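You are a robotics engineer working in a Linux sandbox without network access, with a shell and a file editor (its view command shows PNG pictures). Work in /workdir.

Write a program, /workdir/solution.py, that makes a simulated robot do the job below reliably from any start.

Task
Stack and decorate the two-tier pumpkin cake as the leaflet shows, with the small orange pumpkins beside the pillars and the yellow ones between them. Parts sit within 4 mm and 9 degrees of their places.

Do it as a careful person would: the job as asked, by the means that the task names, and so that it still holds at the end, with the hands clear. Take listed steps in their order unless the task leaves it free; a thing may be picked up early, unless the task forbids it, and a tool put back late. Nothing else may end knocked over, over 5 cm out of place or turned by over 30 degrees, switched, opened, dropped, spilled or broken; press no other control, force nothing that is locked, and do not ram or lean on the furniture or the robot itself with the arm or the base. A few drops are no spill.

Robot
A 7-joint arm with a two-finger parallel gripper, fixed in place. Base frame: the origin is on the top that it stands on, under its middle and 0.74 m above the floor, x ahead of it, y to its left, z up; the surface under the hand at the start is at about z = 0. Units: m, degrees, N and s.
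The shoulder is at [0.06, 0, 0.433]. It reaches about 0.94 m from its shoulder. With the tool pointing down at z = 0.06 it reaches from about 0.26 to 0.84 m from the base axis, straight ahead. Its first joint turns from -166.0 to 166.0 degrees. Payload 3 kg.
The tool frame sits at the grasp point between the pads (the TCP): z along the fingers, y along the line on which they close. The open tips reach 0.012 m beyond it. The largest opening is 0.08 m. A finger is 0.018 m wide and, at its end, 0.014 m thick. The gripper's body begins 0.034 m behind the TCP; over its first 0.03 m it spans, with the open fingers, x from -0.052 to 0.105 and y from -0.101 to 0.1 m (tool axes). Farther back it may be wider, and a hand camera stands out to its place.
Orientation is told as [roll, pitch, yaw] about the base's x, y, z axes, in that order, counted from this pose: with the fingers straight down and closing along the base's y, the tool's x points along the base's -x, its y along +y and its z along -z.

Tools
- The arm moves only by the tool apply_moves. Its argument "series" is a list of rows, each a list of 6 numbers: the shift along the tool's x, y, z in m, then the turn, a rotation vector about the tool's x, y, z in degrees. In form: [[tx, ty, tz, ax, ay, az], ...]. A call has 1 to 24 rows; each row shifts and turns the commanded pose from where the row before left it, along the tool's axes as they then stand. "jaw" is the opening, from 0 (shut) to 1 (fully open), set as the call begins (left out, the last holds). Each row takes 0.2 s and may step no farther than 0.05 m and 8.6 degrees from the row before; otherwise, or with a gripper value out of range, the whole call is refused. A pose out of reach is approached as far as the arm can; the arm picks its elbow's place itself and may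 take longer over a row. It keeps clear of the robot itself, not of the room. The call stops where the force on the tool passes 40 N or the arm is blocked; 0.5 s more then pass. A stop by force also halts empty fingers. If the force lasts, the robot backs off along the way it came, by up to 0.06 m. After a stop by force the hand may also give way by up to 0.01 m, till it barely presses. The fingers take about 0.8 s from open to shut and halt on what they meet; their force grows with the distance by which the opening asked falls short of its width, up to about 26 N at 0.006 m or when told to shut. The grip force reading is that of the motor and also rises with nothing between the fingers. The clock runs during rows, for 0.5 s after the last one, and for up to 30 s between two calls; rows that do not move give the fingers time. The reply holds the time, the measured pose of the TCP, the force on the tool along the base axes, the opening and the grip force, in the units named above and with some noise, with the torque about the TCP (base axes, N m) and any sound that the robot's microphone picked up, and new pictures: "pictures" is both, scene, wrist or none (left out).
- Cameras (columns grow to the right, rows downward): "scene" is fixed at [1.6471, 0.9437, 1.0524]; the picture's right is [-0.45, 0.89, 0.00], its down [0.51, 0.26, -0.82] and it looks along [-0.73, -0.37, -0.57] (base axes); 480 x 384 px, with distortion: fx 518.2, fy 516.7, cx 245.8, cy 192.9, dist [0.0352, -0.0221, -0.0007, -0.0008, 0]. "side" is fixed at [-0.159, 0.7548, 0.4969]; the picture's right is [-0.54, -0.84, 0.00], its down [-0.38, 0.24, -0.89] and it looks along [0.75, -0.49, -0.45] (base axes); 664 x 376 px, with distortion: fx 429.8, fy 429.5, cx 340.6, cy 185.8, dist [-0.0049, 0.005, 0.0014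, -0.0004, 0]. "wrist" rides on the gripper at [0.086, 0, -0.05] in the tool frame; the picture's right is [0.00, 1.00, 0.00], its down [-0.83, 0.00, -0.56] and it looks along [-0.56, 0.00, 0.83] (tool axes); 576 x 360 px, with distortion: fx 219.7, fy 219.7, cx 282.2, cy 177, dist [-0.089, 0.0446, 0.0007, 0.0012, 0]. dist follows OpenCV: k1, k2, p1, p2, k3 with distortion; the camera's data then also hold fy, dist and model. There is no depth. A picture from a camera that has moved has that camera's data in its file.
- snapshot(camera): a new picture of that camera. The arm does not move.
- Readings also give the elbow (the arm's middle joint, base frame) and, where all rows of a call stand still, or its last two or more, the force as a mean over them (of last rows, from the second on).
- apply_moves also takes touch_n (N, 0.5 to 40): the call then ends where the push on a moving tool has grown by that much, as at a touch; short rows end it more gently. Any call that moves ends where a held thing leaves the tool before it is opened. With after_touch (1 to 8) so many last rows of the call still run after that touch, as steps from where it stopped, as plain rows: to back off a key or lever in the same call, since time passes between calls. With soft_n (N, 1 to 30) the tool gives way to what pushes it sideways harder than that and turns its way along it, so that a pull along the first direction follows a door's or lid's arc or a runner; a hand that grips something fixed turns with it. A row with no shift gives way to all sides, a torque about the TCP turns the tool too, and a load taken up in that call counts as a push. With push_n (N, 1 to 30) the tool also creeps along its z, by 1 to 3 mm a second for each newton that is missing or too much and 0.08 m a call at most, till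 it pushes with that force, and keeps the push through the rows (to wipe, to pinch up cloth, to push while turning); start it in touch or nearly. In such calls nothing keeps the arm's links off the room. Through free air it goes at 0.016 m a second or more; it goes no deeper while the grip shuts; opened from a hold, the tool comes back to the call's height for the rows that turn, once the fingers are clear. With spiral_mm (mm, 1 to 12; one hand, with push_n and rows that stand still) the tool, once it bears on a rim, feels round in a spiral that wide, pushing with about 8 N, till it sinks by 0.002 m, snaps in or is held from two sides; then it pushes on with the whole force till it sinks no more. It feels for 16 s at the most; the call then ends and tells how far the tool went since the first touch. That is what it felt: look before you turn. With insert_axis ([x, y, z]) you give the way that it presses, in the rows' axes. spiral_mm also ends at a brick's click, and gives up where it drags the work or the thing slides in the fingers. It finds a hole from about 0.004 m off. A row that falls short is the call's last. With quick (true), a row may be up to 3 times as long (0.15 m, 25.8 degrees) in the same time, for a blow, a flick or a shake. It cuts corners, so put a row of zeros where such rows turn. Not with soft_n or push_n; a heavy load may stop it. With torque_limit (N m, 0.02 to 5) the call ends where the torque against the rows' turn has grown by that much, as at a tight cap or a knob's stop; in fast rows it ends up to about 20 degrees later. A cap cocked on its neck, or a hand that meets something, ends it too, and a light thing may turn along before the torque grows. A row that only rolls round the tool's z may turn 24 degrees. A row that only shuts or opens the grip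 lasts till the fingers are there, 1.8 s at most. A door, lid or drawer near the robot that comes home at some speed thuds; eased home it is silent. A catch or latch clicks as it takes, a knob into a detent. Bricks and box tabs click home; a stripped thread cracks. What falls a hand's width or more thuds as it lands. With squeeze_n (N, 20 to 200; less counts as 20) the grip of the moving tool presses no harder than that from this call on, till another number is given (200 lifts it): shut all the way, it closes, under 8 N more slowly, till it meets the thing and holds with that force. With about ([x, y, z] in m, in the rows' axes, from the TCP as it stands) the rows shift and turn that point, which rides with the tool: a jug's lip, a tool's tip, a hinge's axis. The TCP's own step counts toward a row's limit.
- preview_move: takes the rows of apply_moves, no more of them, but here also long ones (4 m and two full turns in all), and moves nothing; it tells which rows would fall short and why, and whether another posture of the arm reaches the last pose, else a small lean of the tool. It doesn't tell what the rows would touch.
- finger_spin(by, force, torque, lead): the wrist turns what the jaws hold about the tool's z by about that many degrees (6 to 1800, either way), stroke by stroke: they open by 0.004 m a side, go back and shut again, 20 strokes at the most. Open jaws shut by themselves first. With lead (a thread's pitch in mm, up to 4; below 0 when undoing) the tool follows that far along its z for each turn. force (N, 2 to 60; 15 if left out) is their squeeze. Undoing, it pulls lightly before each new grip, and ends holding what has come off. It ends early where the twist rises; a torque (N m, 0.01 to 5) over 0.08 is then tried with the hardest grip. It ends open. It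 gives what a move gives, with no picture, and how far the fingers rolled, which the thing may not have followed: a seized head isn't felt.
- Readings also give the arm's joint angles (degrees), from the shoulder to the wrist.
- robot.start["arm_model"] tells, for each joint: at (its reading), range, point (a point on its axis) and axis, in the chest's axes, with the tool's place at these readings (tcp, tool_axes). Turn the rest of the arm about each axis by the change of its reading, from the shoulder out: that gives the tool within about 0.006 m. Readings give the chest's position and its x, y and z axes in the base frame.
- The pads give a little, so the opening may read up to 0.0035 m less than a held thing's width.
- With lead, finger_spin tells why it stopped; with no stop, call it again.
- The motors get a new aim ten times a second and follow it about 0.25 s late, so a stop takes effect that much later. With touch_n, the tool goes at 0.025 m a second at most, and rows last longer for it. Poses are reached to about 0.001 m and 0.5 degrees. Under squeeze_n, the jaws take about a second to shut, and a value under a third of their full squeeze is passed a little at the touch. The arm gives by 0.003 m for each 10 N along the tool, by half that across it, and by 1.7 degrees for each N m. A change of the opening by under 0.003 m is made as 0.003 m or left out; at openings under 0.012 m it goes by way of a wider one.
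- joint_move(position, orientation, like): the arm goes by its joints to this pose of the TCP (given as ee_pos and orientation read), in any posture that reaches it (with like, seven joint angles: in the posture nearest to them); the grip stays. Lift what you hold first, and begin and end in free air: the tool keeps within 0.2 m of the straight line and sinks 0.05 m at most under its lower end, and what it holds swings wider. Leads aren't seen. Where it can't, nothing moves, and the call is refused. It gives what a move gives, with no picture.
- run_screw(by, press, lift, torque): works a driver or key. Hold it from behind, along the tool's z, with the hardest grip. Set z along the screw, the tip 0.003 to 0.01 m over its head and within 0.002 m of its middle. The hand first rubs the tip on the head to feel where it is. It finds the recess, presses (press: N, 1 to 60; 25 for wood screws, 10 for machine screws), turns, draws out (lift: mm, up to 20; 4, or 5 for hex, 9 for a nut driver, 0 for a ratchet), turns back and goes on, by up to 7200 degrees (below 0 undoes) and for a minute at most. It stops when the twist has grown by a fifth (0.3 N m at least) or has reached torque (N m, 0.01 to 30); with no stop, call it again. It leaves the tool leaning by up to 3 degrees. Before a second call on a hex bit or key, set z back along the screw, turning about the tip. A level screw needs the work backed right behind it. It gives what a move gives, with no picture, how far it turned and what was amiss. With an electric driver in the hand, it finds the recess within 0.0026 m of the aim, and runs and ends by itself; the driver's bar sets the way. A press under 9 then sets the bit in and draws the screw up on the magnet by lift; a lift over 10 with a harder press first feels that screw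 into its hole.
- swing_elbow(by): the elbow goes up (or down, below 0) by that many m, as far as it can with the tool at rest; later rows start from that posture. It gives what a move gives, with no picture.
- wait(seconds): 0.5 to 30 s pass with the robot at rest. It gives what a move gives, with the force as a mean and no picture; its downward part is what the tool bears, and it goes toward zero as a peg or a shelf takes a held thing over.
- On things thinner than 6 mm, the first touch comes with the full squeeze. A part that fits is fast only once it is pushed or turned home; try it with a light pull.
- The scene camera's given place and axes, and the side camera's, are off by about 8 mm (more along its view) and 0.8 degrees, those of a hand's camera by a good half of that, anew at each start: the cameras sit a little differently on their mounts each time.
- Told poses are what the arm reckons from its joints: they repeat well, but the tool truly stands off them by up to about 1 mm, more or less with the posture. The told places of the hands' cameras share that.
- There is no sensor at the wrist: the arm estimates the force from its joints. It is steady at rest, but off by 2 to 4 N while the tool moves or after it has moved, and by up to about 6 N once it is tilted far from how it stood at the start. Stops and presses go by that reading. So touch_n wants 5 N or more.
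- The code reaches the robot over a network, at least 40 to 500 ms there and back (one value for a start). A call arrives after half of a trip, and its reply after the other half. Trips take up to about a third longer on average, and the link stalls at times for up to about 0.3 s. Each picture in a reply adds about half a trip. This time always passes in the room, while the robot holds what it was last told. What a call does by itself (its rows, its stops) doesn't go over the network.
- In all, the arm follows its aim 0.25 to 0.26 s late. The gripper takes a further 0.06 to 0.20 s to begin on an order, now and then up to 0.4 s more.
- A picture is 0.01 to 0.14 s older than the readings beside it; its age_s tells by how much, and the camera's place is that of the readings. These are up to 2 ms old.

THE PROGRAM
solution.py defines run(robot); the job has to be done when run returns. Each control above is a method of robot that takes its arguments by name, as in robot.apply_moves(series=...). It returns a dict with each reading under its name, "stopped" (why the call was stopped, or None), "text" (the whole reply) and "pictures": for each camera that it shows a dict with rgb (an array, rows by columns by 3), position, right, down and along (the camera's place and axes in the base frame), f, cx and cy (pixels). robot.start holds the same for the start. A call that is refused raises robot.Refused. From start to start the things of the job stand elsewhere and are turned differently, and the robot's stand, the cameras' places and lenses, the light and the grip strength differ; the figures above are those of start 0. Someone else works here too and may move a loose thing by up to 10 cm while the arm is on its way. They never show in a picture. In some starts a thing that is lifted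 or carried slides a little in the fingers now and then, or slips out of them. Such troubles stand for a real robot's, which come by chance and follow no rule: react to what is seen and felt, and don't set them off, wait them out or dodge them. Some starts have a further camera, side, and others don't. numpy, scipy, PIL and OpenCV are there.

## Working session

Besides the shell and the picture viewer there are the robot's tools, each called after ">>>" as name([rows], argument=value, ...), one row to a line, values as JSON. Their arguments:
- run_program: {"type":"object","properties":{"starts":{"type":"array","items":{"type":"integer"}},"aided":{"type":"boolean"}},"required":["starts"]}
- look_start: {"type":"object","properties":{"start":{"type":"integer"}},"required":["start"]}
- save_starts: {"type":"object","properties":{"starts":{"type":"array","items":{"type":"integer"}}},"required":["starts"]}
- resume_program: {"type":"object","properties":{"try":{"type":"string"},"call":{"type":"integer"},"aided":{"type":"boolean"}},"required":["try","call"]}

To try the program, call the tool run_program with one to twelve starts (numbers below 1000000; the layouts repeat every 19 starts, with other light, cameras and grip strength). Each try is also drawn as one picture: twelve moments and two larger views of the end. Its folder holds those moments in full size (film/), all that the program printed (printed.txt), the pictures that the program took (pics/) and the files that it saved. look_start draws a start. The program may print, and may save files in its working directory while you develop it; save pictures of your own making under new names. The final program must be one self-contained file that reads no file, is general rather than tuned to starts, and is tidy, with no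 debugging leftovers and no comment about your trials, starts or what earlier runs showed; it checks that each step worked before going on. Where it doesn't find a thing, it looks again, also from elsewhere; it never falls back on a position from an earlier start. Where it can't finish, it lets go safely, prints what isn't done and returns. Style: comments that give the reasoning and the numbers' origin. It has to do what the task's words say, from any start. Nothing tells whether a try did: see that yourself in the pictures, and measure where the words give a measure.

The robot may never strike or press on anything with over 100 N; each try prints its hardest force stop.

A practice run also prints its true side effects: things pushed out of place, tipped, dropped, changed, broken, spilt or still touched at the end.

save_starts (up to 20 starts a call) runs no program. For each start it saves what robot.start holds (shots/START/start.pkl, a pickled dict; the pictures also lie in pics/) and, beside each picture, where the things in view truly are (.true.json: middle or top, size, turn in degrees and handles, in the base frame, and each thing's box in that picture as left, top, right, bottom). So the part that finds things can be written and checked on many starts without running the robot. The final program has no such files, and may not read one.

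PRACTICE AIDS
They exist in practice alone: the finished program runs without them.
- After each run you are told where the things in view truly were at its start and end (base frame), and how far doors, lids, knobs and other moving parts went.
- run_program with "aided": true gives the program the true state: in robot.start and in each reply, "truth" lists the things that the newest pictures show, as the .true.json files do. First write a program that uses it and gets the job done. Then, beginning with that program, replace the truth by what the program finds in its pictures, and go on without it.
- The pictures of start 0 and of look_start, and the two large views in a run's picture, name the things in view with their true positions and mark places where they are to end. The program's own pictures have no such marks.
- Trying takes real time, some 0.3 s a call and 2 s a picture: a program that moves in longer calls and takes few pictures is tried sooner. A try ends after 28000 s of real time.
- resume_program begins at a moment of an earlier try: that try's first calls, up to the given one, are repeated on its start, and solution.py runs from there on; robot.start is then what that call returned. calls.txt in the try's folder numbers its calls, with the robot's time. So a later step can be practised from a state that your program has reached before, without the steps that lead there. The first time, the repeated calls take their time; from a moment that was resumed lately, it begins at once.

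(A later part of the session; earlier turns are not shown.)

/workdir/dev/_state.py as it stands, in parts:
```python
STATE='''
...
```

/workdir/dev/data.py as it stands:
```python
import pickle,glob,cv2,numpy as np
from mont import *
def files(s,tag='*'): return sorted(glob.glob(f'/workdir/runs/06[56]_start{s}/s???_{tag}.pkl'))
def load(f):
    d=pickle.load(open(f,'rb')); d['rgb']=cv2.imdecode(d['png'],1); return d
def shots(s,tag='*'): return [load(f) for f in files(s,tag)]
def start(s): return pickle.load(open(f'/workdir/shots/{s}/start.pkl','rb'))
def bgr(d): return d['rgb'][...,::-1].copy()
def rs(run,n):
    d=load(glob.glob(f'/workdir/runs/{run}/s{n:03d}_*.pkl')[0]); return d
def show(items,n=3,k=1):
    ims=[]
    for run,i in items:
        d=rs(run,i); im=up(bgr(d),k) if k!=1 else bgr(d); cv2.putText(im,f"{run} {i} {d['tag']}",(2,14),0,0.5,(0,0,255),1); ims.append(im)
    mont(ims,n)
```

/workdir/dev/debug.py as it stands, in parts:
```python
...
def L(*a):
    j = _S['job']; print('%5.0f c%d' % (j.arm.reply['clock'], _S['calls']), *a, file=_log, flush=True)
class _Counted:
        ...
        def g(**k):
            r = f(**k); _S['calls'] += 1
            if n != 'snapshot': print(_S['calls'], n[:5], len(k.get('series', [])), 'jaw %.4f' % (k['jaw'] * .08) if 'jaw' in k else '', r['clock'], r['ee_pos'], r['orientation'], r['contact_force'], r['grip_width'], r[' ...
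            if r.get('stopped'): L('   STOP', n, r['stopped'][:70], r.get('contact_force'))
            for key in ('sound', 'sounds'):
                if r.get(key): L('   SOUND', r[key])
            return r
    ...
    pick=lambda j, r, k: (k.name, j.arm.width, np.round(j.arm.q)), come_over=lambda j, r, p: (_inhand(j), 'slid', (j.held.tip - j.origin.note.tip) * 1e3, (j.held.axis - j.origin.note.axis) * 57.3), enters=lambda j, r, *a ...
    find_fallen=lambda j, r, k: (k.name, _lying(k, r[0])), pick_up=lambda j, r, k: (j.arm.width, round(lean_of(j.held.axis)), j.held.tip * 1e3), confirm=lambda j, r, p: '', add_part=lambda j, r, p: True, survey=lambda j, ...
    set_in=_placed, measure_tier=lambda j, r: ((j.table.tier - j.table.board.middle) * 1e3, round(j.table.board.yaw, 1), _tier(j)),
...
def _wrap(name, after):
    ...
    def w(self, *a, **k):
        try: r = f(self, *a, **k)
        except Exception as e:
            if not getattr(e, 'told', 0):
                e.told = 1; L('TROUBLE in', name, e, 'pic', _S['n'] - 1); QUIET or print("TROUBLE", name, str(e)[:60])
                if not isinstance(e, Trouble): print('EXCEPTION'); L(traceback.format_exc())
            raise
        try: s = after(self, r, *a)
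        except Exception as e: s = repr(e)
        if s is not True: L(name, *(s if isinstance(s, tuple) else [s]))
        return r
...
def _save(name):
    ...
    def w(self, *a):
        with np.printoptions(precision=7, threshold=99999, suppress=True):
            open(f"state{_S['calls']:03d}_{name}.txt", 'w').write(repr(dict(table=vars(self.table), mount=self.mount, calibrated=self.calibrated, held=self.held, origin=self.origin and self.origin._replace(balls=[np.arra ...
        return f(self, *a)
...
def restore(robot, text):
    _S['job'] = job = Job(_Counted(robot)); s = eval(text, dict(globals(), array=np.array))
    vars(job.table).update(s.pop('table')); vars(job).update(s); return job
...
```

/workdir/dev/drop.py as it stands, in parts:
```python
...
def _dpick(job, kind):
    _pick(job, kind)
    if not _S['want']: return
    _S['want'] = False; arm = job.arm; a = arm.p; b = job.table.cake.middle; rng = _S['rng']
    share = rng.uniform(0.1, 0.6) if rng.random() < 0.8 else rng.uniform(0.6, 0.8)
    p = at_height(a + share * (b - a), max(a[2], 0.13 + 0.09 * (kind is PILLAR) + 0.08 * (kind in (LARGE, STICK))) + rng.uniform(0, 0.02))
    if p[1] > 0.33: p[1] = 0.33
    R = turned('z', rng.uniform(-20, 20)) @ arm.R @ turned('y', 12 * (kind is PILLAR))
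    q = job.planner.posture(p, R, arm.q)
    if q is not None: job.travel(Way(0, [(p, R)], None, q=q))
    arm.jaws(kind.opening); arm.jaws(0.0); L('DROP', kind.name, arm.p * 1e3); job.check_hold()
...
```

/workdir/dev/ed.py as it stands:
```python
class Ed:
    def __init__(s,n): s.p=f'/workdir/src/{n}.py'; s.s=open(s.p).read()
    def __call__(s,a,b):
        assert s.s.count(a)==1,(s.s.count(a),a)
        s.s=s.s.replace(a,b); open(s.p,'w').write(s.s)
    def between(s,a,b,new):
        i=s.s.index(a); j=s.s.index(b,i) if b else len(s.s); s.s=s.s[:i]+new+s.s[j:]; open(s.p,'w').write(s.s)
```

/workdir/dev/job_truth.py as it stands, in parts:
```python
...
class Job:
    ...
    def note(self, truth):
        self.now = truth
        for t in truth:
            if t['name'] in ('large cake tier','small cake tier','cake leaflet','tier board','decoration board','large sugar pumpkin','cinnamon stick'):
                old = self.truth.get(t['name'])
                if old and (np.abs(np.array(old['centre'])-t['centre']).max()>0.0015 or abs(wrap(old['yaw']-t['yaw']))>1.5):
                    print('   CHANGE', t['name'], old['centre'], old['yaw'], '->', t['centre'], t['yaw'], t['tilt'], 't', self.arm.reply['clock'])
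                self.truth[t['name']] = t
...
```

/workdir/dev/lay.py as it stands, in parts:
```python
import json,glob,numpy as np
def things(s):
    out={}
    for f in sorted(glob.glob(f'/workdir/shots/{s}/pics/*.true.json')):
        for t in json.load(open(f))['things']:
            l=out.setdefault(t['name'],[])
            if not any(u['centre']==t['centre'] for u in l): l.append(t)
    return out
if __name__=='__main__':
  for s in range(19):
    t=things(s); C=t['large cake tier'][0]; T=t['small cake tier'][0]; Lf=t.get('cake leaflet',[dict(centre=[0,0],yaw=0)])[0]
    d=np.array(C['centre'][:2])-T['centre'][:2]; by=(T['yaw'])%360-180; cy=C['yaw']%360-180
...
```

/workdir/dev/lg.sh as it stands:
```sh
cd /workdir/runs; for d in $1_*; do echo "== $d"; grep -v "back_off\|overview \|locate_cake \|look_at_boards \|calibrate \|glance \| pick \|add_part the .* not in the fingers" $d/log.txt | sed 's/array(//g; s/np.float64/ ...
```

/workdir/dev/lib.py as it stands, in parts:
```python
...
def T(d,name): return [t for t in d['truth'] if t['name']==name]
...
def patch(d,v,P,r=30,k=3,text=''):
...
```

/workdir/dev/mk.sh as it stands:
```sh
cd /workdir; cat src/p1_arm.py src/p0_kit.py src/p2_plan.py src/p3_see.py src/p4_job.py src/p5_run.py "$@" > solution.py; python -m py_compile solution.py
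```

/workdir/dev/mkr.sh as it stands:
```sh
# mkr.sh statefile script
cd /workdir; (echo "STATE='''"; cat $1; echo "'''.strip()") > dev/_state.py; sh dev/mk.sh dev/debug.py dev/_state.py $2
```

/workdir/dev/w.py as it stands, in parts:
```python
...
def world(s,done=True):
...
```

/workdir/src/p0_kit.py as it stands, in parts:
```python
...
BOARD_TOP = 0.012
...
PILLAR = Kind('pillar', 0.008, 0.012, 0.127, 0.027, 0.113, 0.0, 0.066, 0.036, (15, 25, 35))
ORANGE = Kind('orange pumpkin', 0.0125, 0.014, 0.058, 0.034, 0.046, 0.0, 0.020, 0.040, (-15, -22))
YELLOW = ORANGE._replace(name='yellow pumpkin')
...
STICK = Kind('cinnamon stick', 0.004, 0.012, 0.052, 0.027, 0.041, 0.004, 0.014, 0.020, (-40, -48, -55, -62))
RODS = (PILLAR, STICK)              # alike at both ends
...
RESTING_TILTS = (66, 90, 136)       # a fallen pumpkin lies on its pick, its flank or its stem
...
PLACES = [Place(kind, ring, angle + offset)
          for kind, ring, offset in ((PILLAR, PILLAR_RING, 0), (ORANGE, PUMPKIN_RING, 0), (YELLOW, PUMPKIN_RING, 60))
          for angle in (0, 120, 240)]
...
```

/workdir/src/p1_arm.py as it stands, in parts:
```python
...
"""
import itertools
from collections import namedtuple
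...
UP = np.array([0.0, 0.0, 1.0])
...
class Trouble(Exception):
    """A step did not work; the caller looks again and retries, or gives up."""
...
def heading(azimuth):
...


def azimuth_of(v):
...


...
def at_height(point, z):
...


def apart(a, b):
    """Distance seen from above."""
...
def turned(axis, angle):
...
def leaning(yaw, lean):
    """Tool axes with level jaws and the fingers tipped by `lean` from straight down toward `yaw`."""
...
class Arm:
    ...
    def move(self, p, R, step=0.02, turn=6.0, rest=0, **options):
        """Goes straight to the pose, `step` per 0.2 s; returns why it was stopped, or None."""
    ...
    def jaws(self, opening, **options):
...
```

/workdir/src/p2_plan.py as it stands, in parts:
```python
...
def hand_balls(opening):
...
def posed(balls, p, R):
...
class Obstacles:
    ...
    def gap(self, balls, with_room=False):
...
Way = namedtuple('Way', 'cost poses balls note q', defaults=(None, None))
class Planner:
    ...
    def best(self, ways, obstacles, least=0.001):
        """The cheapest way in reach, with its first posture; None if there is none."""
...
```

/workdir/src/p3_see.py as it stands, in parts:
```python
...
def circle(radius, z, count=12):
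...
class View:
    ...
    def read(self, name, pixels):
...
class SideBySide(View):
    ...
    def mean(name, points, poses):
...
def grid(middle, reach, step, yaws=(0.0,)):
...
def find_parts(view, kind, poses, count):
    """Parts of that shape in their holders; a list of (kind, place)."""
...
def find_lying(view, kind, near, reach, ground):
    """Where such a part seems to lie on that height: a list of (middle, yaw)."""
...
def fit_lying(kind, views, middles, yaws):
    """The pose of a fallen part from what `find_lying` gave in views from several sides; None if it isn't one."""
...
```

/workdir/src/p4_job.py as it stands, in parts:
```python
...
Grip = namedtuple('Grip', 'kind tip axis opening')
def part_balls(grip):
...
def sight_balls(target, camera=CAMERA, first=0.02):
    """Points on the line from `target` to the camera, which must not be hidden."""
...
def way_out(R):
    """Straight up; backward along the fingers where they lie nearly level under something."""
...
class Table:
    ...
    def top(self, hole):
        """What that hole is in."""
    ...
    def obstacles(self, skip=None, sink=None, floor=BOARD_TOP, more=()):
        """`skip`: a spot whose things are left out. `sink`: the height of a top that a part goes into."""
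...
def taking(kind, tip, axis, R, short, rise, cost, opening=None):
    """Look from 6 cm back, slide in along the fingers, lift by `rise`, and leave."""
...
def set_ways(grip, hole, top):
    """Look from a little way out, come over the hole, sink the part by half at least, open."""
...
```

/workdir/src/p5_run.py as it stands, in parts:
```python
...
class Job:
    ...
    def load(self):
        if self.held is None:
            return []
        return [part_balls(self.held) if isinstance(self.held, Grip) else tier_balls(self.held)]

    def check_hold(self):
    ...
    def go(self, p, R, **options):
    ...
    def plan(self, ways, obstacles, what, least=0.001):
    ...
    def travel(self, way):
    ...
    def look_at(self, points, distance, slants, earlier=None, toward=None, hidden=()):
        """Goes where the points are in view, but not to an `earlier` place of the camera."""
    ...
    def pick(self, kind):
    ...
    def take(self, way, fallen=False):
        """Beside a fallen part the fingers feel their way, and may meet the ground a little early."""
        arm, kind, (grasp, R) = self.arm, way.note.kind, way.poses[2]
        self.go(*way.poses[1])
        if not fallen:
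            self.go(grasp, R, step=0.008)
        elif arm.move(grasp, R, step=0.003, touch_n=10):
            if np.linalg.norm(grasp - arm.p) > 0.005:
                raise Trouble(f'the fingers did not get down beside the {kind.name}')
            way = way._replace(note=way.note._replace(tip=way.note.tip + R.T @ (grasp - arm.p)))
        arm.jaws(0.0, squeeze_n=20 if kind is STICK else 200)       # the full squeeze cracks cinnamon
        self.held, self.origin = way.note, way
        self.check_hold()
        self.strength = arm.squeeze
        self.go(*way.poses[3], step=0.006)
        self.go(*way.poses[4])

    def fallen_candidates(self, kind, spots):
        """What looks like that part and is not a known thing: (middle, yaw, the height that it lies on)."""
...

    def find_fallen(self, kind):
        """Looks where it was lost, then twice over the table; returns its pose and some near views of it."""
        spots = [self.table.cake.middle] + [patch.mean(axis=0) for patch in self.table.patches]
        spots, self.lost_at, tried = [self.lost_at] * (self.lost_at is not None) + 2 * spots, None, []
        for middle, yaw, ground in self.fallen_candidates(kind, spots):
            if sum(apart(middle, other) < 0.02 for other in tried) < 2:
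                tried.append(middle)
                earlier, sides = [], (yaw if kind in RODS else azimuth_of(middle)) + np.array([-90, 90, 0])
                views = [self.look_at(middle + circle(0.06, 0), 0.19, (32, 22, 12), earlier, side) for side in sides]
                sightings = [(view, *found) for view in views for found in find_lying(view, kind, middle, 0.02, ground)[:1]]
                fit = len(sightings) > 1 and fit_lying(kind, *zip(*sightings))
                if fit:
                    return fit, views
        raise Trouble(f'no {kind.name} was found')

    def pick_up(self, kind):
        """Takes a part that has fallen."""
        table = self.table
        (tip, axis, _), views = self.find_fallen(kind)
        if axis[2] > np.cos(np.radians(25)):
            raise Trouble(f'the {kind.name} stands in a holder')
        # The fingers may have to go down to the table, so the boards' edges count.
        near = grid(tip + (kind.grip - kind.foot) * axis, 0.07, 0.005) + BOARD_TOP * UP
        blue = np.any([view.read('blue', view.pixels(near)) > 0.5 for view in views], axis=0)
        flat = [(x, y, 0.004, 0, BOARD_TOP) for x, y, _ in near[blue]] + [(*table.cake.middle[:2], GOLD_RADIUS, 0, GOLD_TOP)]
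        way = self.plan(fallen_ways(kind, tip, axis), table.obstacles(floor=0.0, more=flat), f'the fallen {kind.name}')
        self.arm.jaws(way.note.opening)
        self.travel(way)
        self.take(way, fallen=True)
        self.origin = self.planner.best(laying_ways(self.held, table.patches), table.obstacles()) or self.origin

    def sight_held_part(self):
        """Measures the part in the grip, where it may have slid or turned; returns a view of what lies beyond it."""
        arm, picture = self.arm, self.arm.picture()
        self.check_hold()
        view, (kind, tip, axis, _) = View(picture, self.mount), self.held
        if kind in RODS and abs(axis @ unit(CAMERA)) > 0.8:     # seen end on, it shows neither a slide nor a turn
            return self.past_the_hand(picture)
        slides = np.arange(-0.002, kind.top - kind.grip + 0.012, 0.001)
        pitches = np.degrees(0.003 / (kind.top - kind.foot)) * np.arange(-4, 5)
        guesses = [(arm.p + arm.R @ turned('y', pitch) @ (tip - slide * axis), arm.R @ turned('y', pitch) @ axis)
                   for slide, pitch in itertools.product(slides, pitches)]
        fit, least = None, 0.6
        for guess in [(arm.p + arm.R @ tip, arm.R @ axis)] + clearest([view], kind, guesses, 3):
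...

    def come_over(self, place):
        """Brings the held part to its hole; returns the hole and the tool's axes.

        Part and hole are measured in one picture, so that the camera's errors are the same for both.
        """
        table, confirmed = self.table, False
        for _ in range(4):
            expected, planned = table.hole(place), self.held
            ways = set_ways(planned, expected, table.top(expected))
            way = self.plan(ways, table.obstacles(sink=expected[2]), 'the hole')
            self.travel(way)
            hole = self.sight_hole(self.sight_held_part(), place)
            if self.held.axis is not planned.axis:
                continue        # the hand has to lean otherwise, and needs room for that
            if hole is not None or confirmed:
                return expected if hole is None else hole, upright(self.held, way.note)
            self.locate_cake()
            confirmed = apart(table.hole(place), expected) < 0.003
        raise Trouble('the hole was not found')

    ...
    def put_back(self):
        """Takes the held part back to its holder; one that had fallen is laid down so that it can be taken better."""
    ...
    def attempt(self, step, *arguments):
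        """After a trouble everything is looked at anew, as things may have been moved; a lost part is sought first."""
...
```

View /workdir/dev/a.png

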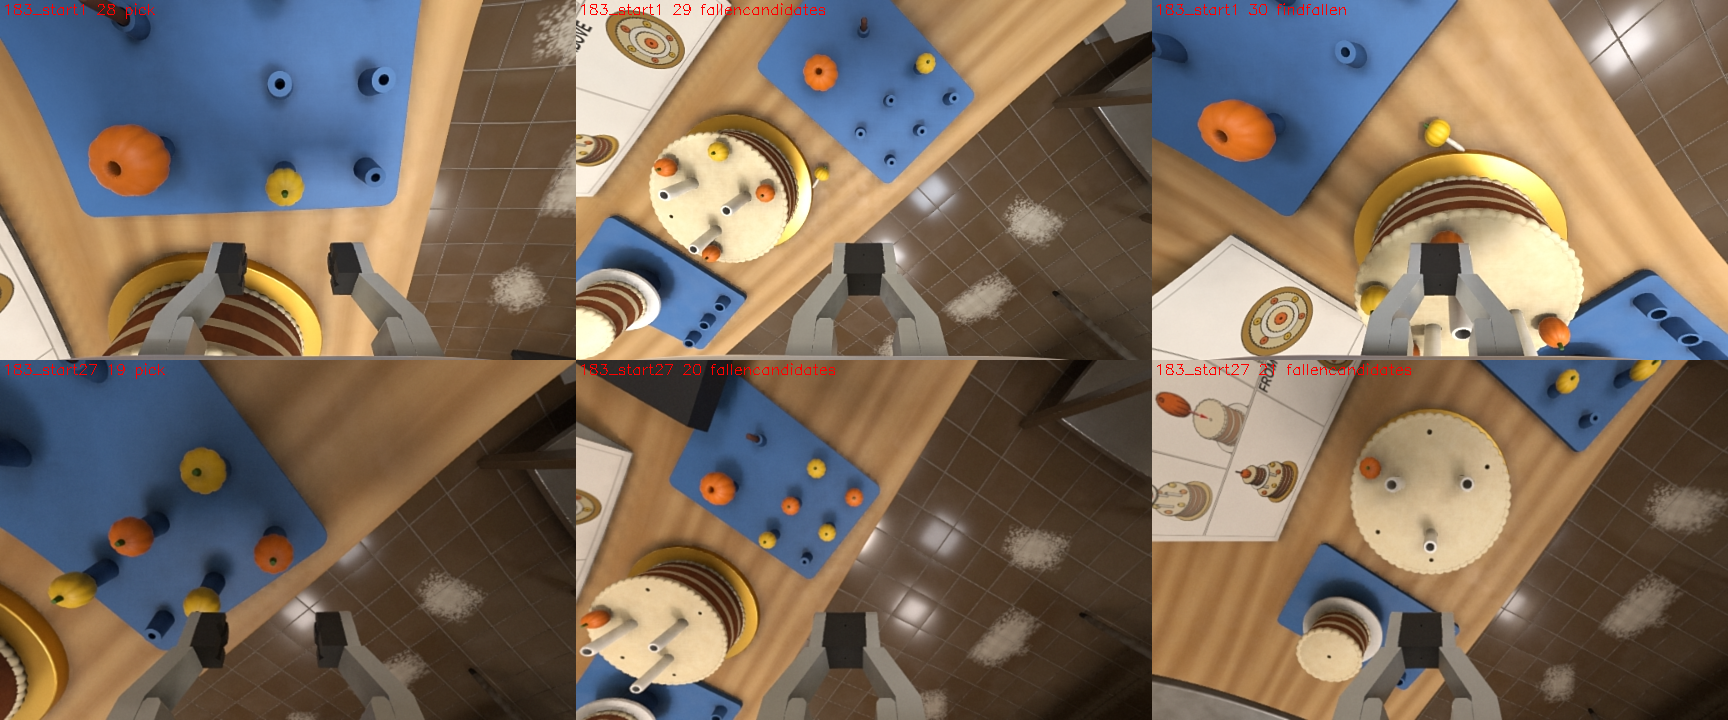

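```bash
cd /workdir/dev; cat > e1.py <<'E'
from ed import Ed
e=Ed('p4_job')
e.between('def taking(','# A hole catches a tip','''def taking(grip, grasp, R, rise, cost, sight=()):
    """Look from 6 cm back, slide in along the fingers, lift by `rise`, and leave."""
    spread, holding = hand_balls(grip.opening), np.vstack([hand_balls(2 * grip.kind.radius), part_balls(grip)])
    lifted = grasp + rise * UP
    poses = [grasp - 0.06 * R[:, 2], grasp - 0.025 * R[:, 2], grasp, lifted, lifted + 0.05 * way_out(R)]
    return Way(cost, [(p, R) for p in poses], [np.vstack([spread, *sight]), spread, spread, holding, holding], grip)


def pick_ways(kind, spot):
    """Out of its holder."""
    for (rank, lean), yaw in itertools.product(enumerate(kind.leans), range(0, 360, 15 if kind is not STICK else 6)):
        R = leaning(yaw, lean)
        grasp = at_height(spot, kind.grip) - kind.short * R[:, 2]
        grip = Grip(kind, R.T @ (at_height(spot, kind.foot) - grasp), R.T @ UP, kind.opening)
        sight = sight_balls(R.T @ (at_height(spot, kind.top) - grasp) + [0, 0, 0.06])
        yield taking(grip, grasp, R, kind.holder - kind.foot + 0.002, 0.1 * rank, sight)


def lean_of(axis):
    """The hand's lean at which a part with that axis (tool axes) stands upright."""
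    return np.degrees(np.arctan2(-axis[0], -axis[2]))


def fallen_ways(kind, tip, axis):
    """At best the jaws close across its axis, and the hand then has to lean little at the cake.

    Where there is no room for that, a rod is taken nearer to its middle and a pumpkin askew.
    """
    length, narrow = kind.top - kind.foot, 2 * kind.radius + 0.01
    if kind in RODS:
        holds = itertools.product([(tip, axis), (tip + length * axis, -axis)], length * np.array([0, 0.18, 0.36]), [0])
    else:
        holds = itertools.product([(tip, axis)], [0], range(-75, 76, 15))
    for ((tip, axis), lower, skew), turn, lean, short, opening in itertools.product(
            holds, (0, 180), range(-42, 43, 6), (0.0, 0.003, 0.006, 0.009), (kind.opening, narrow)):
        R = leaning(azimuth_of(axis) + turn + skew, lean)
        grasp = tip + (kind.grip - kind.foot - lower) * axis - short * R[:, 2]
        grip = Grip(kind, R.T @ (tip - grasp), R.T @ axis, opening)
        cost = abs(lean_of(grip.axis) + 15) / 30 + short / 0.004 + (opening == narrow) + lower / 0.01
        if (part_balls(grip) @ [0, 0, 1, -1]).min() > -0.033:       # clear of the gripper's body
            yield taking(grip, grasp, R, 0.02, cost + (4 + abs(skew) / 30) * bool(skew))


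def laying_ways(grip, table):
    """Ways of taking a part, held like this, from a roomy spot on a board; a pumpkin lies on its pick there."""
    spots, things = np.vstack(table.patches), table.obstacles(floor=-1.0)
    inside = [spot for spot in spots if (np.linalg.norm(spots - spot, axis=1) < 0.05).sum() > 17]
    tilt = 90 if grip.kind in RODS else RESTING_TILTS[0]
    lean = min(range(-45, 46), key=lambda a: abs(np.degrees(np.arccos(leaning(0, a)[2] @ grip.axis)) - tilt) + abs(a) / 5)
    balls = posed(np.vstack([part_balls(grip), hand_balls(grip.opening)]), np.zeros(3), leaning(0, lean))
    for spot, yaw in itertools.product(inside, range(0, 360, 30)):
        room = things.gap(np.array([[*spot[:2], 0.1, 0]])) + things.gap(np.array([[*spot[:2], BOARD_TOP, 0]]))
        grasp = at_height(spot, BOARD_TOP + 0.002 - (balls[:, 2] - balls[:, 3]).min())
        yield taking(grip, grasp, leaning(yaw, lean), 0.01, -room / 0.03)


def upright(grip, yaw):
    """The tool's axes with which the held part stands upright."""
    R = leaning(yaw, lean_of(grip.axis))
    return Rotation.align_vectors([UP], [R @ grip.axis])[0].as_matrix() @ R


''')
e=Ed('p5_run')
e("laying_ways(self.held, table.patches)","laying_ways(self.held, table)")
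E
python e1.py; python -c "import scipy; print(scipy.__version__)"; cat > t19.py <<'E'
from w import *
import sys
rng=np.random.default_rng(int(sys.argv[1])); 
def boards(s):
    t=things(s); out=[]
    for n,half in (('decoration board',(0.105,0.135)),('tier board',(0.1,0.15))):
        if n in t: b=t[n][0]; out.append((at_height(b['centre'],0),b['yaw'],np.array(b['size'][:2])/2))
    return out
n=0
while n<14:
    s=int(rng.integers(19)); w,pl=world(s); B=boards(s)
    if len(B)<2: continue
    kind=(ORANGE,ORANGE,PILLAR)[n%3]; w.filled=set(); w.waiting+=w.holders; w.holders=[]
    done=3+2+3*int(rng.integers(2)) if kind is ORANGE else 2
    for place in PLACES[:done+1]:
        k=ORANGE if place.kind is YELLOW else place.kind; c=[e for e in w.waiting if e[0] is k]; e=c[rng.integers(len(c))]
        w.waiting=[x for x in w.waiting if x is not e]; w.holders.append(e)
        if len(w.filled)<done: w.filled.add(place)
    def on(p): return np.any([(np.abs((p-m)@turned('z',y))[...,:2]<h).all(axis=-1) for m,y,h in B],axis=0)
    w.patches=[g[on(g)] for g in [grid(m,0.2,0.02) for m,_,_ in B]]; w.patches=[p[np.linalg.norm(p-m,axis=1)<0.2] for p,(m,_,_) in zip(w.patches,B)]
    mid=e[1]+rng.uniform(0.02,0.1)*heading(rng.uniform(0,360)); g=BOARD_TOP*on(mid); mid[2]=g+kind.radius
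    tilt=rng.choice([66,90,136]) if kind is ORANGE else 90; axis=turned('yz',[tilt,rng.uniform(0,360)])@UP; tip=mid-axis*(0.032 if kind is ORANGE else 0.0575)
    if w.obstacles(floor=-1).gap(part_balls(Grip(kind,tip,axis,0)))<0: continue
    near=grid(mid,0.1,0.005); flat=[(x,y,0.004,0,BOARD_TOP) for x,y,_ in near[on(near)]][::3]*(not g)
    n+=1; t0=time.time(); way=pl.best(fallen_ways(kind,tip,axis),w.obstacles(floor=g,more=flat)); out=[s,kind.name,tilt,'board' if g else 'table']
    if way:
        hole=w.hole(PLACES[done]); sw=pl.best(set_ways(way.note,hole,w.top(hole)),w.obstacles(sink=hole[2]))
        out+=['lean %.0f skew %.0f tip %.0f'%(lean_of(way.note.axis),np.degrees(np.arcsin(way.note.axis[1])),1e3*np.linalg.norm(way.note.tip)),'SET' if sw else 'noset']
        if not sw:
            lw=pl.best(laying_ways(way.note,w),w.obstacles()); out+=[lw and lw.poses[2][0]]
    else: out+=['NOWAY']
    print(*out,'%.0fs'%(time.time()-t0),flush=True)
E
python t19.py 1 > o1 2>&1 & python t19.py 2 > o2 2>&1; wait; cat o1 o2
```

```text
1.16.1
15 orange pumpkin 90 table lean -96 skew -0 tip 32 noset [0.71 0.26 0.03] 31s
15 orange pumpkin 90 board lean -66 skew 30 tip 35 noset [0.71 0.26 0.03] 7s
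13 pillar 90 table NOWAY 12s
13 orange pumpkin 136 table lean -136 skew 0 tip 30 noset [0.66 0.35 0.03] 44s
15 orange pumpkin 90 table lean -66 skew -0 tip 35 SET 17s
15 pillar 90 board lean -90 skew -0 tip 101 SET 2s
15 orange pumpkin 136 table lean -112 skew -0 tip 30 noset [0.25 0.34 0.03] 16s
15 orange pumpkin 90 table lean -72 skew -0 tip 33 SET 22s
15 pillar 90 table NOWAY 6s
3 orange pumpkin 90 table NOWAY 14s
13 orange pumpkin 136 board lean -136 skew -0 tip 30 noset [0.66 0.35 0.03] 4s
15 pillar 90 table lean -90 skew 0 tip 101 SET 4s
15 orange pumpkin 90 board lean -84 skew -45 tip 32 noset [0.71 0.26 0.03] 3s
15 orange pumpkin 136 board lean -140 skew -29 tip 30 noset [0.15 0.34 0.03] 4s
3 orange pumpkin 136 board lean -113 skew 10 tip 30 noset [0.16 0.32 0.03] 6s
3 orange pumpkin 136 board lean -136 skew 0 tip 30 noset [0.67 0.35 0.03] 6s
15 pillar 90 table lean -72 skew -0 tip 104 SET 10s
13 orange pumpkin 66 board lean -34 skew -40 tip 36 noset [0.14 0.29 0.03] 5s
3 orange pumpkin 90 board lean 48 skew 30 tip 36 noset [0.65 0.3  0.03] 6s
3 pillar 90 board lean 90 skew 0 tip 81 noset [0.65 0.33 0.03] 3s
3 orange pumpkin 136 board lean -152 skew -20 tip 30 noset [0.16 0.32 0.03] 5s
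15 orange pumpkin 66 board lean -65 skew -14 tip 33 noset [0.71 0.26 0.03] 5s
15 pillar 90 board NOWAY 3s
3 orange pumpkin 136 table lean -136 skew 0 tip 30 noset [0.67 0.35 0.03] 24s
13 orange pumpkin 136 table lean 152 skew 29 tip 30 noset [0.14 0.29 0.06] 22s
13 pillar 90 table lean -72 skew -0 tip 104 SET 8s
3 orange pumpkin 136 board lean -122 skew 20 tip 31 noset [0.16 0.32 0.03] 6s
3 orange pumpkin 66 board lean -12 skew -62 tip 35 noset [0.65 0.3  0.04] 5s
```

```bash
cd /workdir/dev; cat > e1.py <<'E'
from ed import Ed
e=Ed('p4_job')
e.between('''    tilt = 90 if grip.kind in RODS''','''    for spot, yaw in itertools.product(inside''','''    part, hand = part_balls(grip), hand_balls(grip.opening)

    def depth(balls, lean):
        return (balls[:, 3] - balls[:, :3] @ leaning(0, lean)[2]).max()

    def upset(lean):
        """Degrees off its resting tilt, and mm that it drops as the hand meets the board first."""
        tilt = np.degrees(np.arccos(leaning(0, lean)[2] @ grip.axis))
        drop = max(0.0, depth(hand, lean) - depth(part, lean))
        return abs(tilt - (90 if grip.kind in RODS else RESTING_TILTS[0])) + 2000 * drop + abs(lean) / 5

    lean = min(range(-45, 46), key=upset)
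''')
e('''        grasp = at_height(spot, BOARD_TOP + 0.002 - (balls[:, 2] - balls[:, 3]).min())''','''        grasp = at_height(spot, BOARD_TOP + 0.002 + max(depth(part, lean), depth(hand, lean)))''')
e=Ed('p5_run')
e.between('    def pick_up(self, kind):','        # The fingers may have to go down','''    def pick_up(self, place):
        """Takes a part that has fallen. If it can't be set in as it is then held, it is laid down for a better grip."""
        table, kind = self.table, place.kind
        (tip, axis, _), views = self.find_fallen(kind)
        if axis[2] > np.cos(np.radians(25)):
            raise Trouble(f'the {kind.name} stands in a holder')
''')
e('''table.obstacles()) or self.origin
''','''table.obstacles()) or self.origin
        if self.setting_way(place) is None:
            self.put_back()
            raise Trouble(f'the {kind.name} could not be taken the right way round')

    def check_holder(self):
        """A part that slips on the way up may drop straight back into its holder."""
        kind, spot = self.table.holders[-1]
        if apart(self.lost_at, spot) < 0.03:
            view = self.look_at(spot + circle(0.04, kind.top), 0.22, (15, 28))
            if find_parts(view, kind, grid(spot, 0.003, 0.003), 1):
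                self.table.waiting.append(self.table.holders.pop())
                self.lost_at = None
''')
e('''    def come_over(self, place):''','''    def setting_way(self, place):
        table, hole = self.table, self.table.hole(place)
        return self.planner.best(set_ways(self.held, hole, table.top(hole)), table.obstacles(sink=hole[2]))

    def come_over(self, place):''')
e('''            expected, planned = table.hole(place), self.held
            ways = set_ways(planned, expected, table.top(expected))
            way = self.plan(ways, table.obstacles(sink=expected[2]), 'the hole')
''','''            expected, planned, way = table.hole(place), self.held, self.setting_way(place)
            if way is None:
                raise Trouble('there is no free way to the hole')
''')
e('''        if self.held is None:
            in_holder = self.lost_at is None and any(kind is place.kind for kind, _ in self.table.waiting)
            (self.pick if in_holder else self.pick_up)(place.kind)
''','''        if self.lost_at is not None and self.table.holders:
            self.check_holder()
        if self.held is None and self.lost_at is None and any(kind is place.kind for kind, _ in self.table.waiting):
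            self.pick(place.kind)
        elif self.held is None:
            self.pick_up(place)
''')
s=open('debug.py').read()
s=s.replace("confirm=lambda j, r, p: '',","confirm=lambda j, r, p: '', check_holder=lambda j, r: j.lost_at is None,").replace("if s is not True: L(name","if s is not True or name == 'check_holder': L(name")
s=s.replace("lost_at=self.lost_at,","lost_at=self.lost_at,")
open('debug.py','w').write(s)
E
python e1.py; cd ..; ls runs/183_start1/state20* ; cat dev/mkr.sh; cat > dev/e.py <<'E'
def run(robot):
    job=restore(robot,STATE); job.attempt(job.add_part,PLACES[7]); job.attempt(job.add_part,PLACES[8])
E
grep -o "filled.*stacked" runs/183_start1/state206_add_part.txt | cut -c1-600
```

```text
runs/183_start1/state206_add_part.txt
# mkr.sh statefile script
cd /workdir; (echo "STATE='''"; cat $1; echo "'''.strip()") > dev/_state.py; sh dev/mk.sh dev/debug.py dev/_state.py $2
filled': {Place(kind=ORANGE, ring=0.081, angle=240), Place(kind=YELLOW, ring=0.081, angle=60), Place(kind=ORANGE, ring=0.081, angle=120), Place(kind=PILLAR, ring=0.045, angle=120), Place(kind=PILLAR, ring=0.045, angle=0), Place(kind=ORANGE, ring=0.081, angle=0), Place(kind=PILLAR, ring=0.045, angle=240)}, 'stacked
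```

```bash
cd /workdir; sh dev/mkr.sh runs/183_start1/state206_add_part.txt dev/e.py
```

```text
(no output)
```

>>> resume_program(try="183_start1", call=206, aided=true)

```text
start 1: the program crashed; ended at 796 s after 198 calls; force stops 0; side effects: none; picture: runs/184_start1/film.png
truly, at the start (base frame, m): cake pillar middle [0.724, -0.263, 0.07], turned 140.0 degrees; cake pillar middle [0.773, -0.305, 0.07], turned 140.0 degrees; cake pillar middle [0.823, -0.348, 0.07], turned 140.0 degrees; small sugar pumpkin middle [0.424, 0.072, 0.036], turned 138.0 degrees; small sugar pumpkin middle [0.376, 0.116, 0.036], turned 138.0 degrees; small sugar pumpkin middle [0.332, 0.068, 0.036], turned 138.0 degrees; small sugar pumpkin middle [0.38, 0.024, 0.036], turned 138.0 degrees; small sugar pumpkin middle [0.328, 0.16, 0.036], turned 138.0 degrees; small sugar pumpkin middle [0.284, 0.112, 0.036], turned 138.0 degrees; small cake tier middle [0.676, -0.42, 0.073], turned 140.0 degrees; large sugar pumpkin middle [0.297, -0.029, 0.041], turned 138.0 degrees; cinnamon stick middle [0.235, 0.028, 0.032], turned 138.0 degrees; large cake tier middle [0.474, -0.184, 0.039], turned 135.0 degrees; cake leaflet middle [0.275, -0.379, 0.133], turned 134.0 degrees; decoration board middle [0.302, 0.035, 0.017], turned 138.0 degrees
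truly, at the end (base frame, m): cake pillar middle [0.462, -0.14, 0.07], turned -95.0 degrees; cake pillar middle [0.442, -0.215, 0.07], turned -169.0 degrees; cake pillar middle [0.518, -0.196, 0.07], turned -144.0 degrees; small sugar pumpkin middle [0.453, -0.106, 0.08], turned 172.0 degrees; small sugar pumpkin middle [0.396, -0.162, 0.08], turned 93.0 degrees; small sugar pumpkin middle [0.552, -0.205, 0.08], turned -173.0 degrees; small sugar pumpkin middle [0.746, -0.378, 0.029], turned -116.0 degrees; small sugar pumpkin middle [0.416, -0.24, 0.08], turned -96.0 degrees; small sugar pumpkin middle [0.495, -0.262, 0.08], turned 42.0 degrees; small cake tier middle [0.676, -0.42, 0.073], turned 140.0 degrees; large sugar pumpkin middle [0.297, -0.029, 0.041], turned 138.0 degrees; cinnamon stick middle [0.235, 0.028, 0.032], turned 138.0 degrees; tier board middle [0.699, -0.393, 0.026], turned 140.0 degrees; large cake tier middle [0.474, -0.184, 0.039], turned 135.0 degrees
TROUBLE pick_up the yellow pumpkin could not be taken the right way round
TROUBLE pick_up the yellow pumpkin could not be taken the right way round
TROUBLE come_over there is no free way to the hole
TROUBLE come_over there is no free way to the hole
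TROUBLE pick_up the yellow pumpkin is not in the fingers
TROUBLE pick_up there is no free way to the fallen yellow pumpkin
TROUBLE pick no yellow pumpkin was found within reach
TROUBLE pick no yellow pumpkin was found within reach
TROUBLE pick no yellow pumpkin was found within reach
TROUBLE pick no yellow pumpkin was found within reach
TROUBLE pick no yellow pumpkin was found within reach
TROUBLE pick no yellow pumpkin was found within reach
TROUBLE pick no yellow pumpkin was found within reach
Traceback (most recent call last):
  File "solution.py", line 2303, in run
    job=restore(robot,STATE); job.attempt(job.add_part,PLACES[7]); job.attempt(job.add_part,PLACES[8])
                                                                   ~~~~~~~~~~~^^^^^^^^^^^^^^^^^^^^^^^^
  File "solution.py", line 1960, in attempt
    raise Trouble(last)
<run_path>.Trouble: no yellow pumpkin was found within reach
```

```bash
cd /workdir; sh dev/lg.sh 184 | cut -c1-135 | head -40
```

```text
== 184_start1
301 c2 check_holder False
317 c10 find_fallen yellow pumpkin ([453.8, -45.1, 12.5]), 'err', [-0.8, 0.1, 0.5]), 'tilt', 91, 90, 'share', (0.84))
354 c25 put_back 
354 c25 TROUBLE in pick_up the yellow pumpkin could not be taken the right way round pic 4
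354 c25 check_holder False
372 c33 find_fallen yellow pumpkin ([ 698. , -292.9, 21.4]), 'err', [-1. , 0.9, 0.6]), 'tilt', 65, 66, 'share', (0.92))
424 c46 put_back 
424 c46 TROUBLE in pick_up the yellow pumpkin could not be taken the right way round pic 8
424 c46 check_holder False
440 c54 find_fallen yellow pumpkin ([ 699.5, -291.7, 21.2]), 'err', [-0.5, 0.7, 0.8]), 'tilt', 65, 66, 'share', (0.91))
481 c61 pick_up 0.0241 65 [29. -0. 16.6]
502 c69 TROUBLE in come_over there is no free way to the hole pic 15
518 c77 TROUBLE in come_over there is no free way to the hole pic 19
531 c83 put_back 
531 c83 check_holder False
546 c91 find_fallen yellow pumpkin ([ 698.9, -295.2, 21.2]), 'err', [-0.9, 0.2, 0.8]), 'tilt', 65, 66, 'share', (0.89))
585 c96 TROUBLE in pick_up the yellow pumpkin is not in the fingers pic 23
587 c97 check_holder False
602 c105 find_fallen yellow pumpkin ([ 746.5, -378.4, 29.1]), 'err', [-0.5, 0.4, -0.1]), 'tilt', 136, 136, 'share', (0.87))
602 c105 TROUBLE in pick_up there is no free way to the fallen yellow pumpkin pic 27
674 c127 come_over ([-1.8, 0. , 1.4]), 2) slid [-0.4 -0.2 -3. ] [0. 0. 0.]
692 c143 set_in [-0.1 0.5] [0.058, 0.102] 0
```

```bash
cd /workdir/dev; sed -n '92,96p' ../runs/184_start1/all.txt | cut -c1-150; cat > e1.py <<'E'
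from ed import Ed
e=Ed('p4_job')
e('''    """Ways of taking a part, held like this, from a roomy spot on a board; a pumpkin lies on its pick there."""''',
'''    """Pairs of ways, roomy spots first: to lay the held part on a board, and to take it from its top end again."""''')
e.between('''    for spot, yaw in itertools.product(inside''','def upright','''    inside.sort(key=lambda spot: -sum(things.gap(np.array([[*spot[:2], z, 0]])) for z in (BOARD_TOP, 0.1)))
    for spot, yaw in itertools.product(inside, range(0, 360, 20)):
        R = leaning(yaw, lean)
        grasp = at_height(spot, BOARD_TOP + 0.002 + max(depth(part, lean), depth(hand, lean)))
        again = at_height(grasp + R @ (grip.tip + (grip.kind.grip - grip.kind.foot) * grip.axis), BOARD_TOP + 0.016)
        yield (taking(grip, grasp, R, 0.01, 0.0),
               Way(0.0, [(again + z * UP, leaning(azimuth_of(R @ grip.axis), -24)) for z in (0.05, 0)], [hand] * 2))


''')
e=Ed('p5_run')
e('''        self.origin = self.planner.best(laying_ways(self.held, table), table.obstacles()) or self.origin
''','''        things = table.obstacles(floor=0.0)
        layings = (self.planner.best([laying], things, 0.008) for laying, again in laying_ways(self.held, table)
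                   if self.planner.best([again], things, 0.008))
        self.origin = next(filter(None, layings), self.origin)
''')
e.between('''        if not any(way for way, _ in options):''','''        table.holders.append''','''        way, spot = min(options, key=lambda option: option[0].cost if option[0] else np.inf)
        if way is None:
            self.doubt(spot, f'there is no free way to the {kind.name}')
        arm.jaws(kind.opening)
        self.travel(way)
        # Measured again from the very posture that takes it, so that the arm's own errors cancel.
        found = find_parts(self.view(), kind, grid(spot, 0.006, 0.003), 1)
        if not found or found[0][0] is not kind or apart(found[0][1], spot) > 0.006:
            self.doubt(spot, f'the {kind.name} is not where it was')
        table.waiting = [entry for entry in table.waiting if entry[1] is not spot]
''')
e('''    def take(self, way, fallen=False):''','''    def doubt(self, spot, why):
        """What is taken for a waiting part a second time, and again isn't one, may be a fallen one."""
        self.table.waiting = [entry for entry in self.table.waiting if entry[1] is not spot]
        if any(apart(spot, other) < 0.02 for other in self.doubted):
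            self.lost_at = spot
        self.doubted.append(spot)
        raise Trouble(why)

    def take(self, way, fallen=False):''')
E
python e1.py; cd ..; sed -i 's/^def run(robot):\n    job=restore//' dev/e.py; cat > dev/e.py <<'E'
QUIET=True
def run(robot):
    job=restore(robot,STATE)
    try: job.attempt(job.add_part,PLACES[7]); job.attempt(job.add_part,PLACES[8])
    except Trouble as e: print(e)
E
sh dev/mkr.sh runs/183_start1/state206_add_part.txt dev/e.py
```

```text
92 apply 3 jaw 0.0400 577.0 [0.6881, -0.2987, 0.1436] [-0.2, -8.9, -29.9] [-0.3, -0.3, -1.4] 0.0403 0.0 
93 joint 0  579.8 [0.6937, -0.3032, 0.0887] [0.1, 0.0, -122.6] [1.9, -0.3, -1.0] 0.0403 0.0 
94 apply 2  580.8 [0.6941, -0.3029, 0.0534] [0.1, 0.0, -122.5] [-0.5, -0.6, -0.7] 0.0403 0.1 
95 apply 9  583.1 [0.6941, -0.3029, 0.0284] [0.1, 0.0, -122.5] [0.4, -0.5, -0.8] 0.0403 0.1 
96 apply 3 jaw 0.0000 584.8 [0.6941, -0.3029, 0.0283] [0.1, 0.0, -122.5] [0.5, -0.5, -0.7] 0.0 22.9 
```

>>> resume_program(try="183_start1", call=206, aided=true)

```text
start 1: the program ran to its end; ended at 488 s after 107 calls; force stops 0; side effects: none; picture: runs/185_start1/film.png
truly, at the start (base frame, m): cake pillar middle [0.724, -0.263, 0.07], turned 140.0 degrees; cake pillar middle [0.773, -0.305, 0.07], turned 140.0 degrees; cake pillar middle [0.823, -0.348, 0.07], turned 140.0 degrees; small sugar pumpkin middle [0.424, 0.072, 0.036], turned 138.0 degrees; small sugar pumpkin middle [0.376, 0.116, 0.036], turned 138.0 degrees; small sugar pumpkin middle [0.332, 0.068, 0.036], turned 138.0 degrees; small sugar pumpkin middle [0.38, 0.024, 0.036], turned 138.0 degrees; small sugar pumpkin middle [0.328, 0.16, 0.036], turned 138.0 degrees; small sugar pumpkin middle [0.284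, 0.112, 0.036], turned 138.0 degrees; small cake tier middle [0.676, -0.42, 0.073], turned 140.0 degrees; large sugar pumpkin middle [0.297, -0.029, 0.041], turned 138.0 degrees; cinnamon stick middle [0.235, 0.028, 0.032], turned 138.0 degrees; large cake tier middle [0.474, -0.184, 0.039], turned 135.0 degrees; cake leaflet middle [0.275, -0.379, 0.133], turned 134.0 degrees; decoration board middle [0.302, 0.035, 0.017], turned 138.0 degrees
truly, at the end (base frame, m): cake pillar middle [0.462, -0.14, 0.07], turned -95.0 degrees; cake pillar middle [0.442, -0.215, 0.07], turned -169.0 degrees; cake pillar middle [0.518, -0.196, 0.07], turned -144.0 degrees; small sugar pumpkin middle [0.453, -0.106, 0.08], turned 172.0 degrees; small sugar pumpkin middle [0.396, -0.162, 0.08], turned 93.0 degrees; small sugar pumpkin middle [0.552, -0.204, 0.08], turned -173.0 degrees; small sugar pumpkin middle [0.531, -0.126, 0.08], turned 21.0 degrees; small sugar pumpkin middle [0.417, -0.24, 0.08], turned -96.0 degrees; small sugar pumpkin middle [0.495, -0.262, 0.08], turned 48.0 degrees; small cake tier middle [0.676, -0.42, 0.073], turned 140.0 degrees; large sugar pumpkin middle [0.297, -0.029, 0.041], turned 138.0 degrees; cinnamon stick middle [0.235, 0.028, 0.032], turned 138.0 degrees; large cake tier middle [0.474, -0.184, 0.039], turned 135.0 degrees; decoration board middle [0.302, 0.035, 0.017], turned 138.0 degrees; tier board middle [0.699, -0.393, 0.026], turned 140.0 degrees; cake leaflet middle [0.275, -0.379, 0.133], turned 134.0 degrees
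```

```bash
cd /workdir; sh dev/lg.sh 185 | cut -c1-135 | head -40
```

```text
== 185_start1
301 c2 check_holder False
310 c8 TROUBLE in find_fallen there is no free way to look from pic 3
378 c40 come_over ([0.6, 0.2, 1.1]), 0) slid [-0.4 -0.7 -1.8] [0. 0. 0.]
397 c56 set_in [-0.1 0.4] [0.058, 0.102] 0
415 c64 find_fallen yellow pumpkin ([507.6, -6.2, 9.3]), 'err', [-0.6, 0.2, 0.7]), 'tilt', 65, 66, 'share', (0.99))
433 c71 pick_up 0.0241 59 [27.4 0. 19.5]
454 c78 come_over ([-2. , -0.7, 2.8]), 1) slid [3.8 0.1 2.7] [0. 0. 0.]
468 c89 enters MISS
474 c95 enters MISS
488 c107 set_in [-0.7 0.8] [0.058, 0.102] 0
```

```bash
cd /workdir/dev; ls ../runs/185_start1/s00*; sed -n '1,10p' ../runs/185_start1/all.txt | cut -c1-100; python -c "
from lib import *
for n in range(5):
    d=rs('185_start1',n); print(n,[(t['centre'],t['tilt']) for t in T(d,'small sugar pumpkin') if t['centre'][2]<0.03])
show([('185_start1',i) for i in range(4)],2)"
```

```text
../runs/185_start1/s000_checkholder.pkl
../runs/185_start1/s001_fallencandidates.pkl
../runs/185_start1/s002_fallencandidates.pkl
../runs/185_start1/s003_fallencandidates.pkl
../runs/185_start1/s004_overview.pkl
../runs/185_start1/s005_locatecake.pkl
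../runs/185_start1/s006_lookatboards.pkl
../runs/185_start1/s007_lookatboards.pkl
../runs/185_start1/s008_lookatboards.pkl
../runs/185_start1/s009_lookatboards.pkl
1 joint 0  300.6 [0.4028, 0.0237, 0.2089] [-0.1, 8.2, -0.2] [0.7, -0.4, -1.8] 0.0241 30.8 
2 apply 1  301.3 [0.4027, 0.0237, 0.2092] [-0.1, 8.2, -0.1] [1.1, 0.2, -1.9] 0.0241 29.5 
3 joint 0  303.0 [0.4117, 0.0417, 0.2845] [0.1, 18.1, 30.2] [0.9, 0.5, -2.3] 0.0241 29.9 
4 apply 1  303.7 [0.4115, 0.0417, 0.2842] [0.1, 18.1, 30.2] [0.8, 0.4, -2.4] 0.0241 29.8 
5 joint 0  305.8 [0.5058, -0.1664, 0.2845] [0.1, 18.0, 30.0] [1.1, 1.1, -1.6] 0.0241 29.8 
6 apply 1  306.6 [0.5057, -0.1657, 0.2845] [0.1, 17.9, 30.1] [1.1, 1.1, -1.5] 0.0241 30.1 
7 joint 0  309.2 [0.7045, -0.3386, 0.2848] [-0.1, 17.8, 59.8] [0.0, 0.6, -2.7] 0.0241 29.8 
8 apply 1  310.0 [0.7043, -0.3384, 0.2845] [-0.1, 17.8, 59.8] [0.1, 0.6, -2.8] 0.0241 30.6 
9 joint 0  313.8 [0.4939, -0.1644, 0.4136] [0.2, 18.1, 45.2] [0.5, 0.4, -2.3] 0.0241 30.0 
10 apply 1  314.5 [0.4939, -0.1644, 0.4136] [0.1, 18.0, 45.2] [0.6, 0.6, -2.3] 0.0241 30.1 
0 []
1 []
2 []
3 []
4 []
```

View /workdir/dev/a.png

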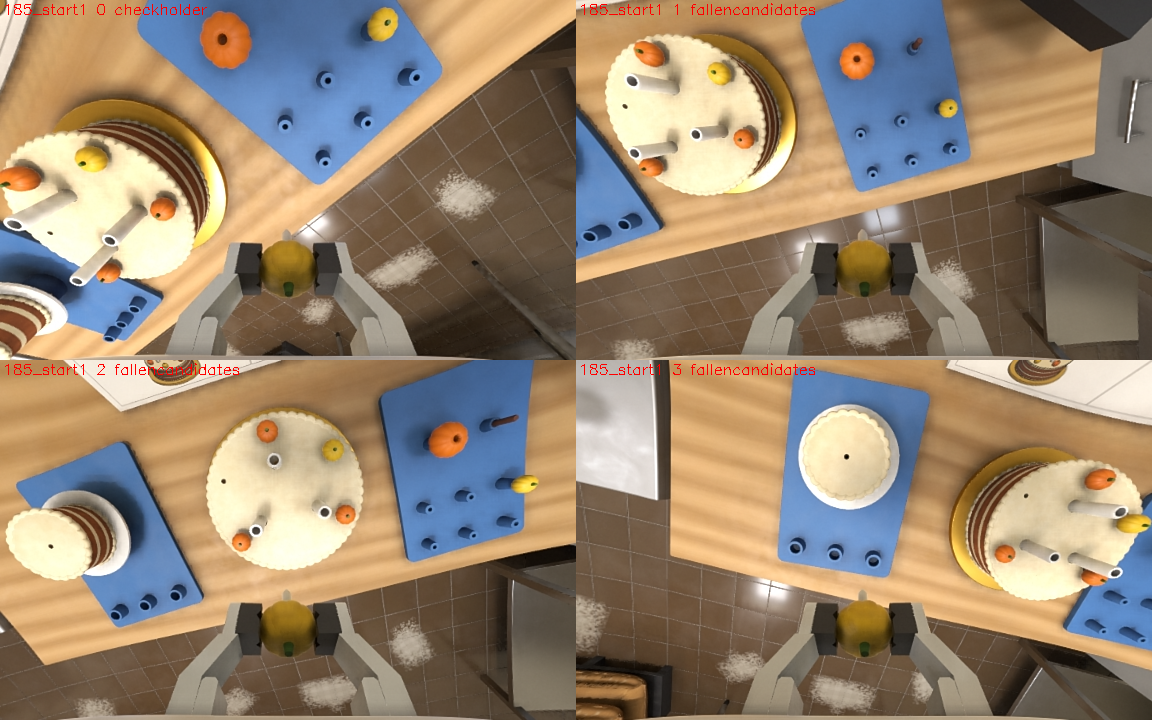

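```bash
cd /workdir/dev; cat > e1.py <<'E'
from ed import Ed
e=Ed('p5_run')
e('''        if not fallen:
            self.go(grasp, R, step=0.008)
        elif arm.move(grasp, R, step=0.003, touch_n=10):
            if np.linalg.norm(grasp - arm.p) > 0.005:
                raise Trouble(f'the fingers did not get down beside the {kind.name}')
            way = way._replace(note=way.note._replace(tip=way.note.tip + R.T @ (grasp - arm.p)))
''','''        if fallen:
            arm.move(grasp, R, step=0.003, touch_n=10)
            if np.linalg.norm(grasp - arm.p) > 0.005:
                raise Trouble(f'the fingers did not get down beside the {kind.name}')
            way = way._replace(note=way.note._replace(tip=way.note.tip + R.T @ (grasp - arm.p)))
            arm.jaws(2 * kind.radius + 0.003)       # a finger that arrives at full speed flings it away
        else:
            self.go(grasp, R, step=0.008)
''')
e.between('''    def find_fallen(self, kind):''','''    def pick_up(self''','''    def inspect(self, kind, middle, yaw, ground):
        """A candidate from three sides; returns its pose, or None if it isn't that part, and the views."""
        earlier, sides = [], (yaw if kind in RODS else azimuth_of(middle)) + np.array([-90, 90, 0])
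        views = [self.look_at(middle + circle(0.06, 0), 0.19, (32, 22, 12), earlier, side) for side in sides]
        sightings = [(view, *found) for view in views for found in find_lying(view, kind, middle, 0.02, ground)[:1]]
        return fit_lying(kind, *zip(*sightings)) if len(sightings) > 1 else None, views

    def find_fallen(self, kind):
        """Looks where it was lost, then twice over the table."""
        spots = [self.table.cake.middle] + [patch.mean(axis=0) for patch in self.table.patches]
        spots, self.lost_at, tried = [self.lost_at] * (self.lost_at is not None) + 2 * spots, None, []
        for middle, yaw, ground in self.fallen_candidates(kind, spots):
            if sum(apart(middle, other) < 0.02 for other in tried) < 2:
                tried.append(middle)
                with contextlib.suppress(Trouble):      # a candidate out of reach is no reason to stop looking
                    fit, views = self.inspect(kind, middle, yaw, ground)
                    if fit:
                        return fit, views
        raise Trouble(f'no {kind.name} was found')

''')
e=Ed('p1_arm'); e('import itertools','import contextlib\nimport itertools')
s=open('drop.py').read()
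s=s.replace("    if q is not None: job.travel","    if LOW: arm.move(arm.p + rng.uniform(-0.02, 0.0) * UP + rng.uniform(0.002, 0.004) * heading(rng.uniform(0, 360)), arm.R)\n    elif q is not None: job.travel")
open('drop.py','w').write(s)
E
python e1.py; cd ..; echo "SEED=1; QUIET=True; LOW=True; WHICH='oylc'" > dev/e.py; sh dev/mk.sh dev/debug.py dev/drop.py dev/e.py
```

```text
(no output)
```

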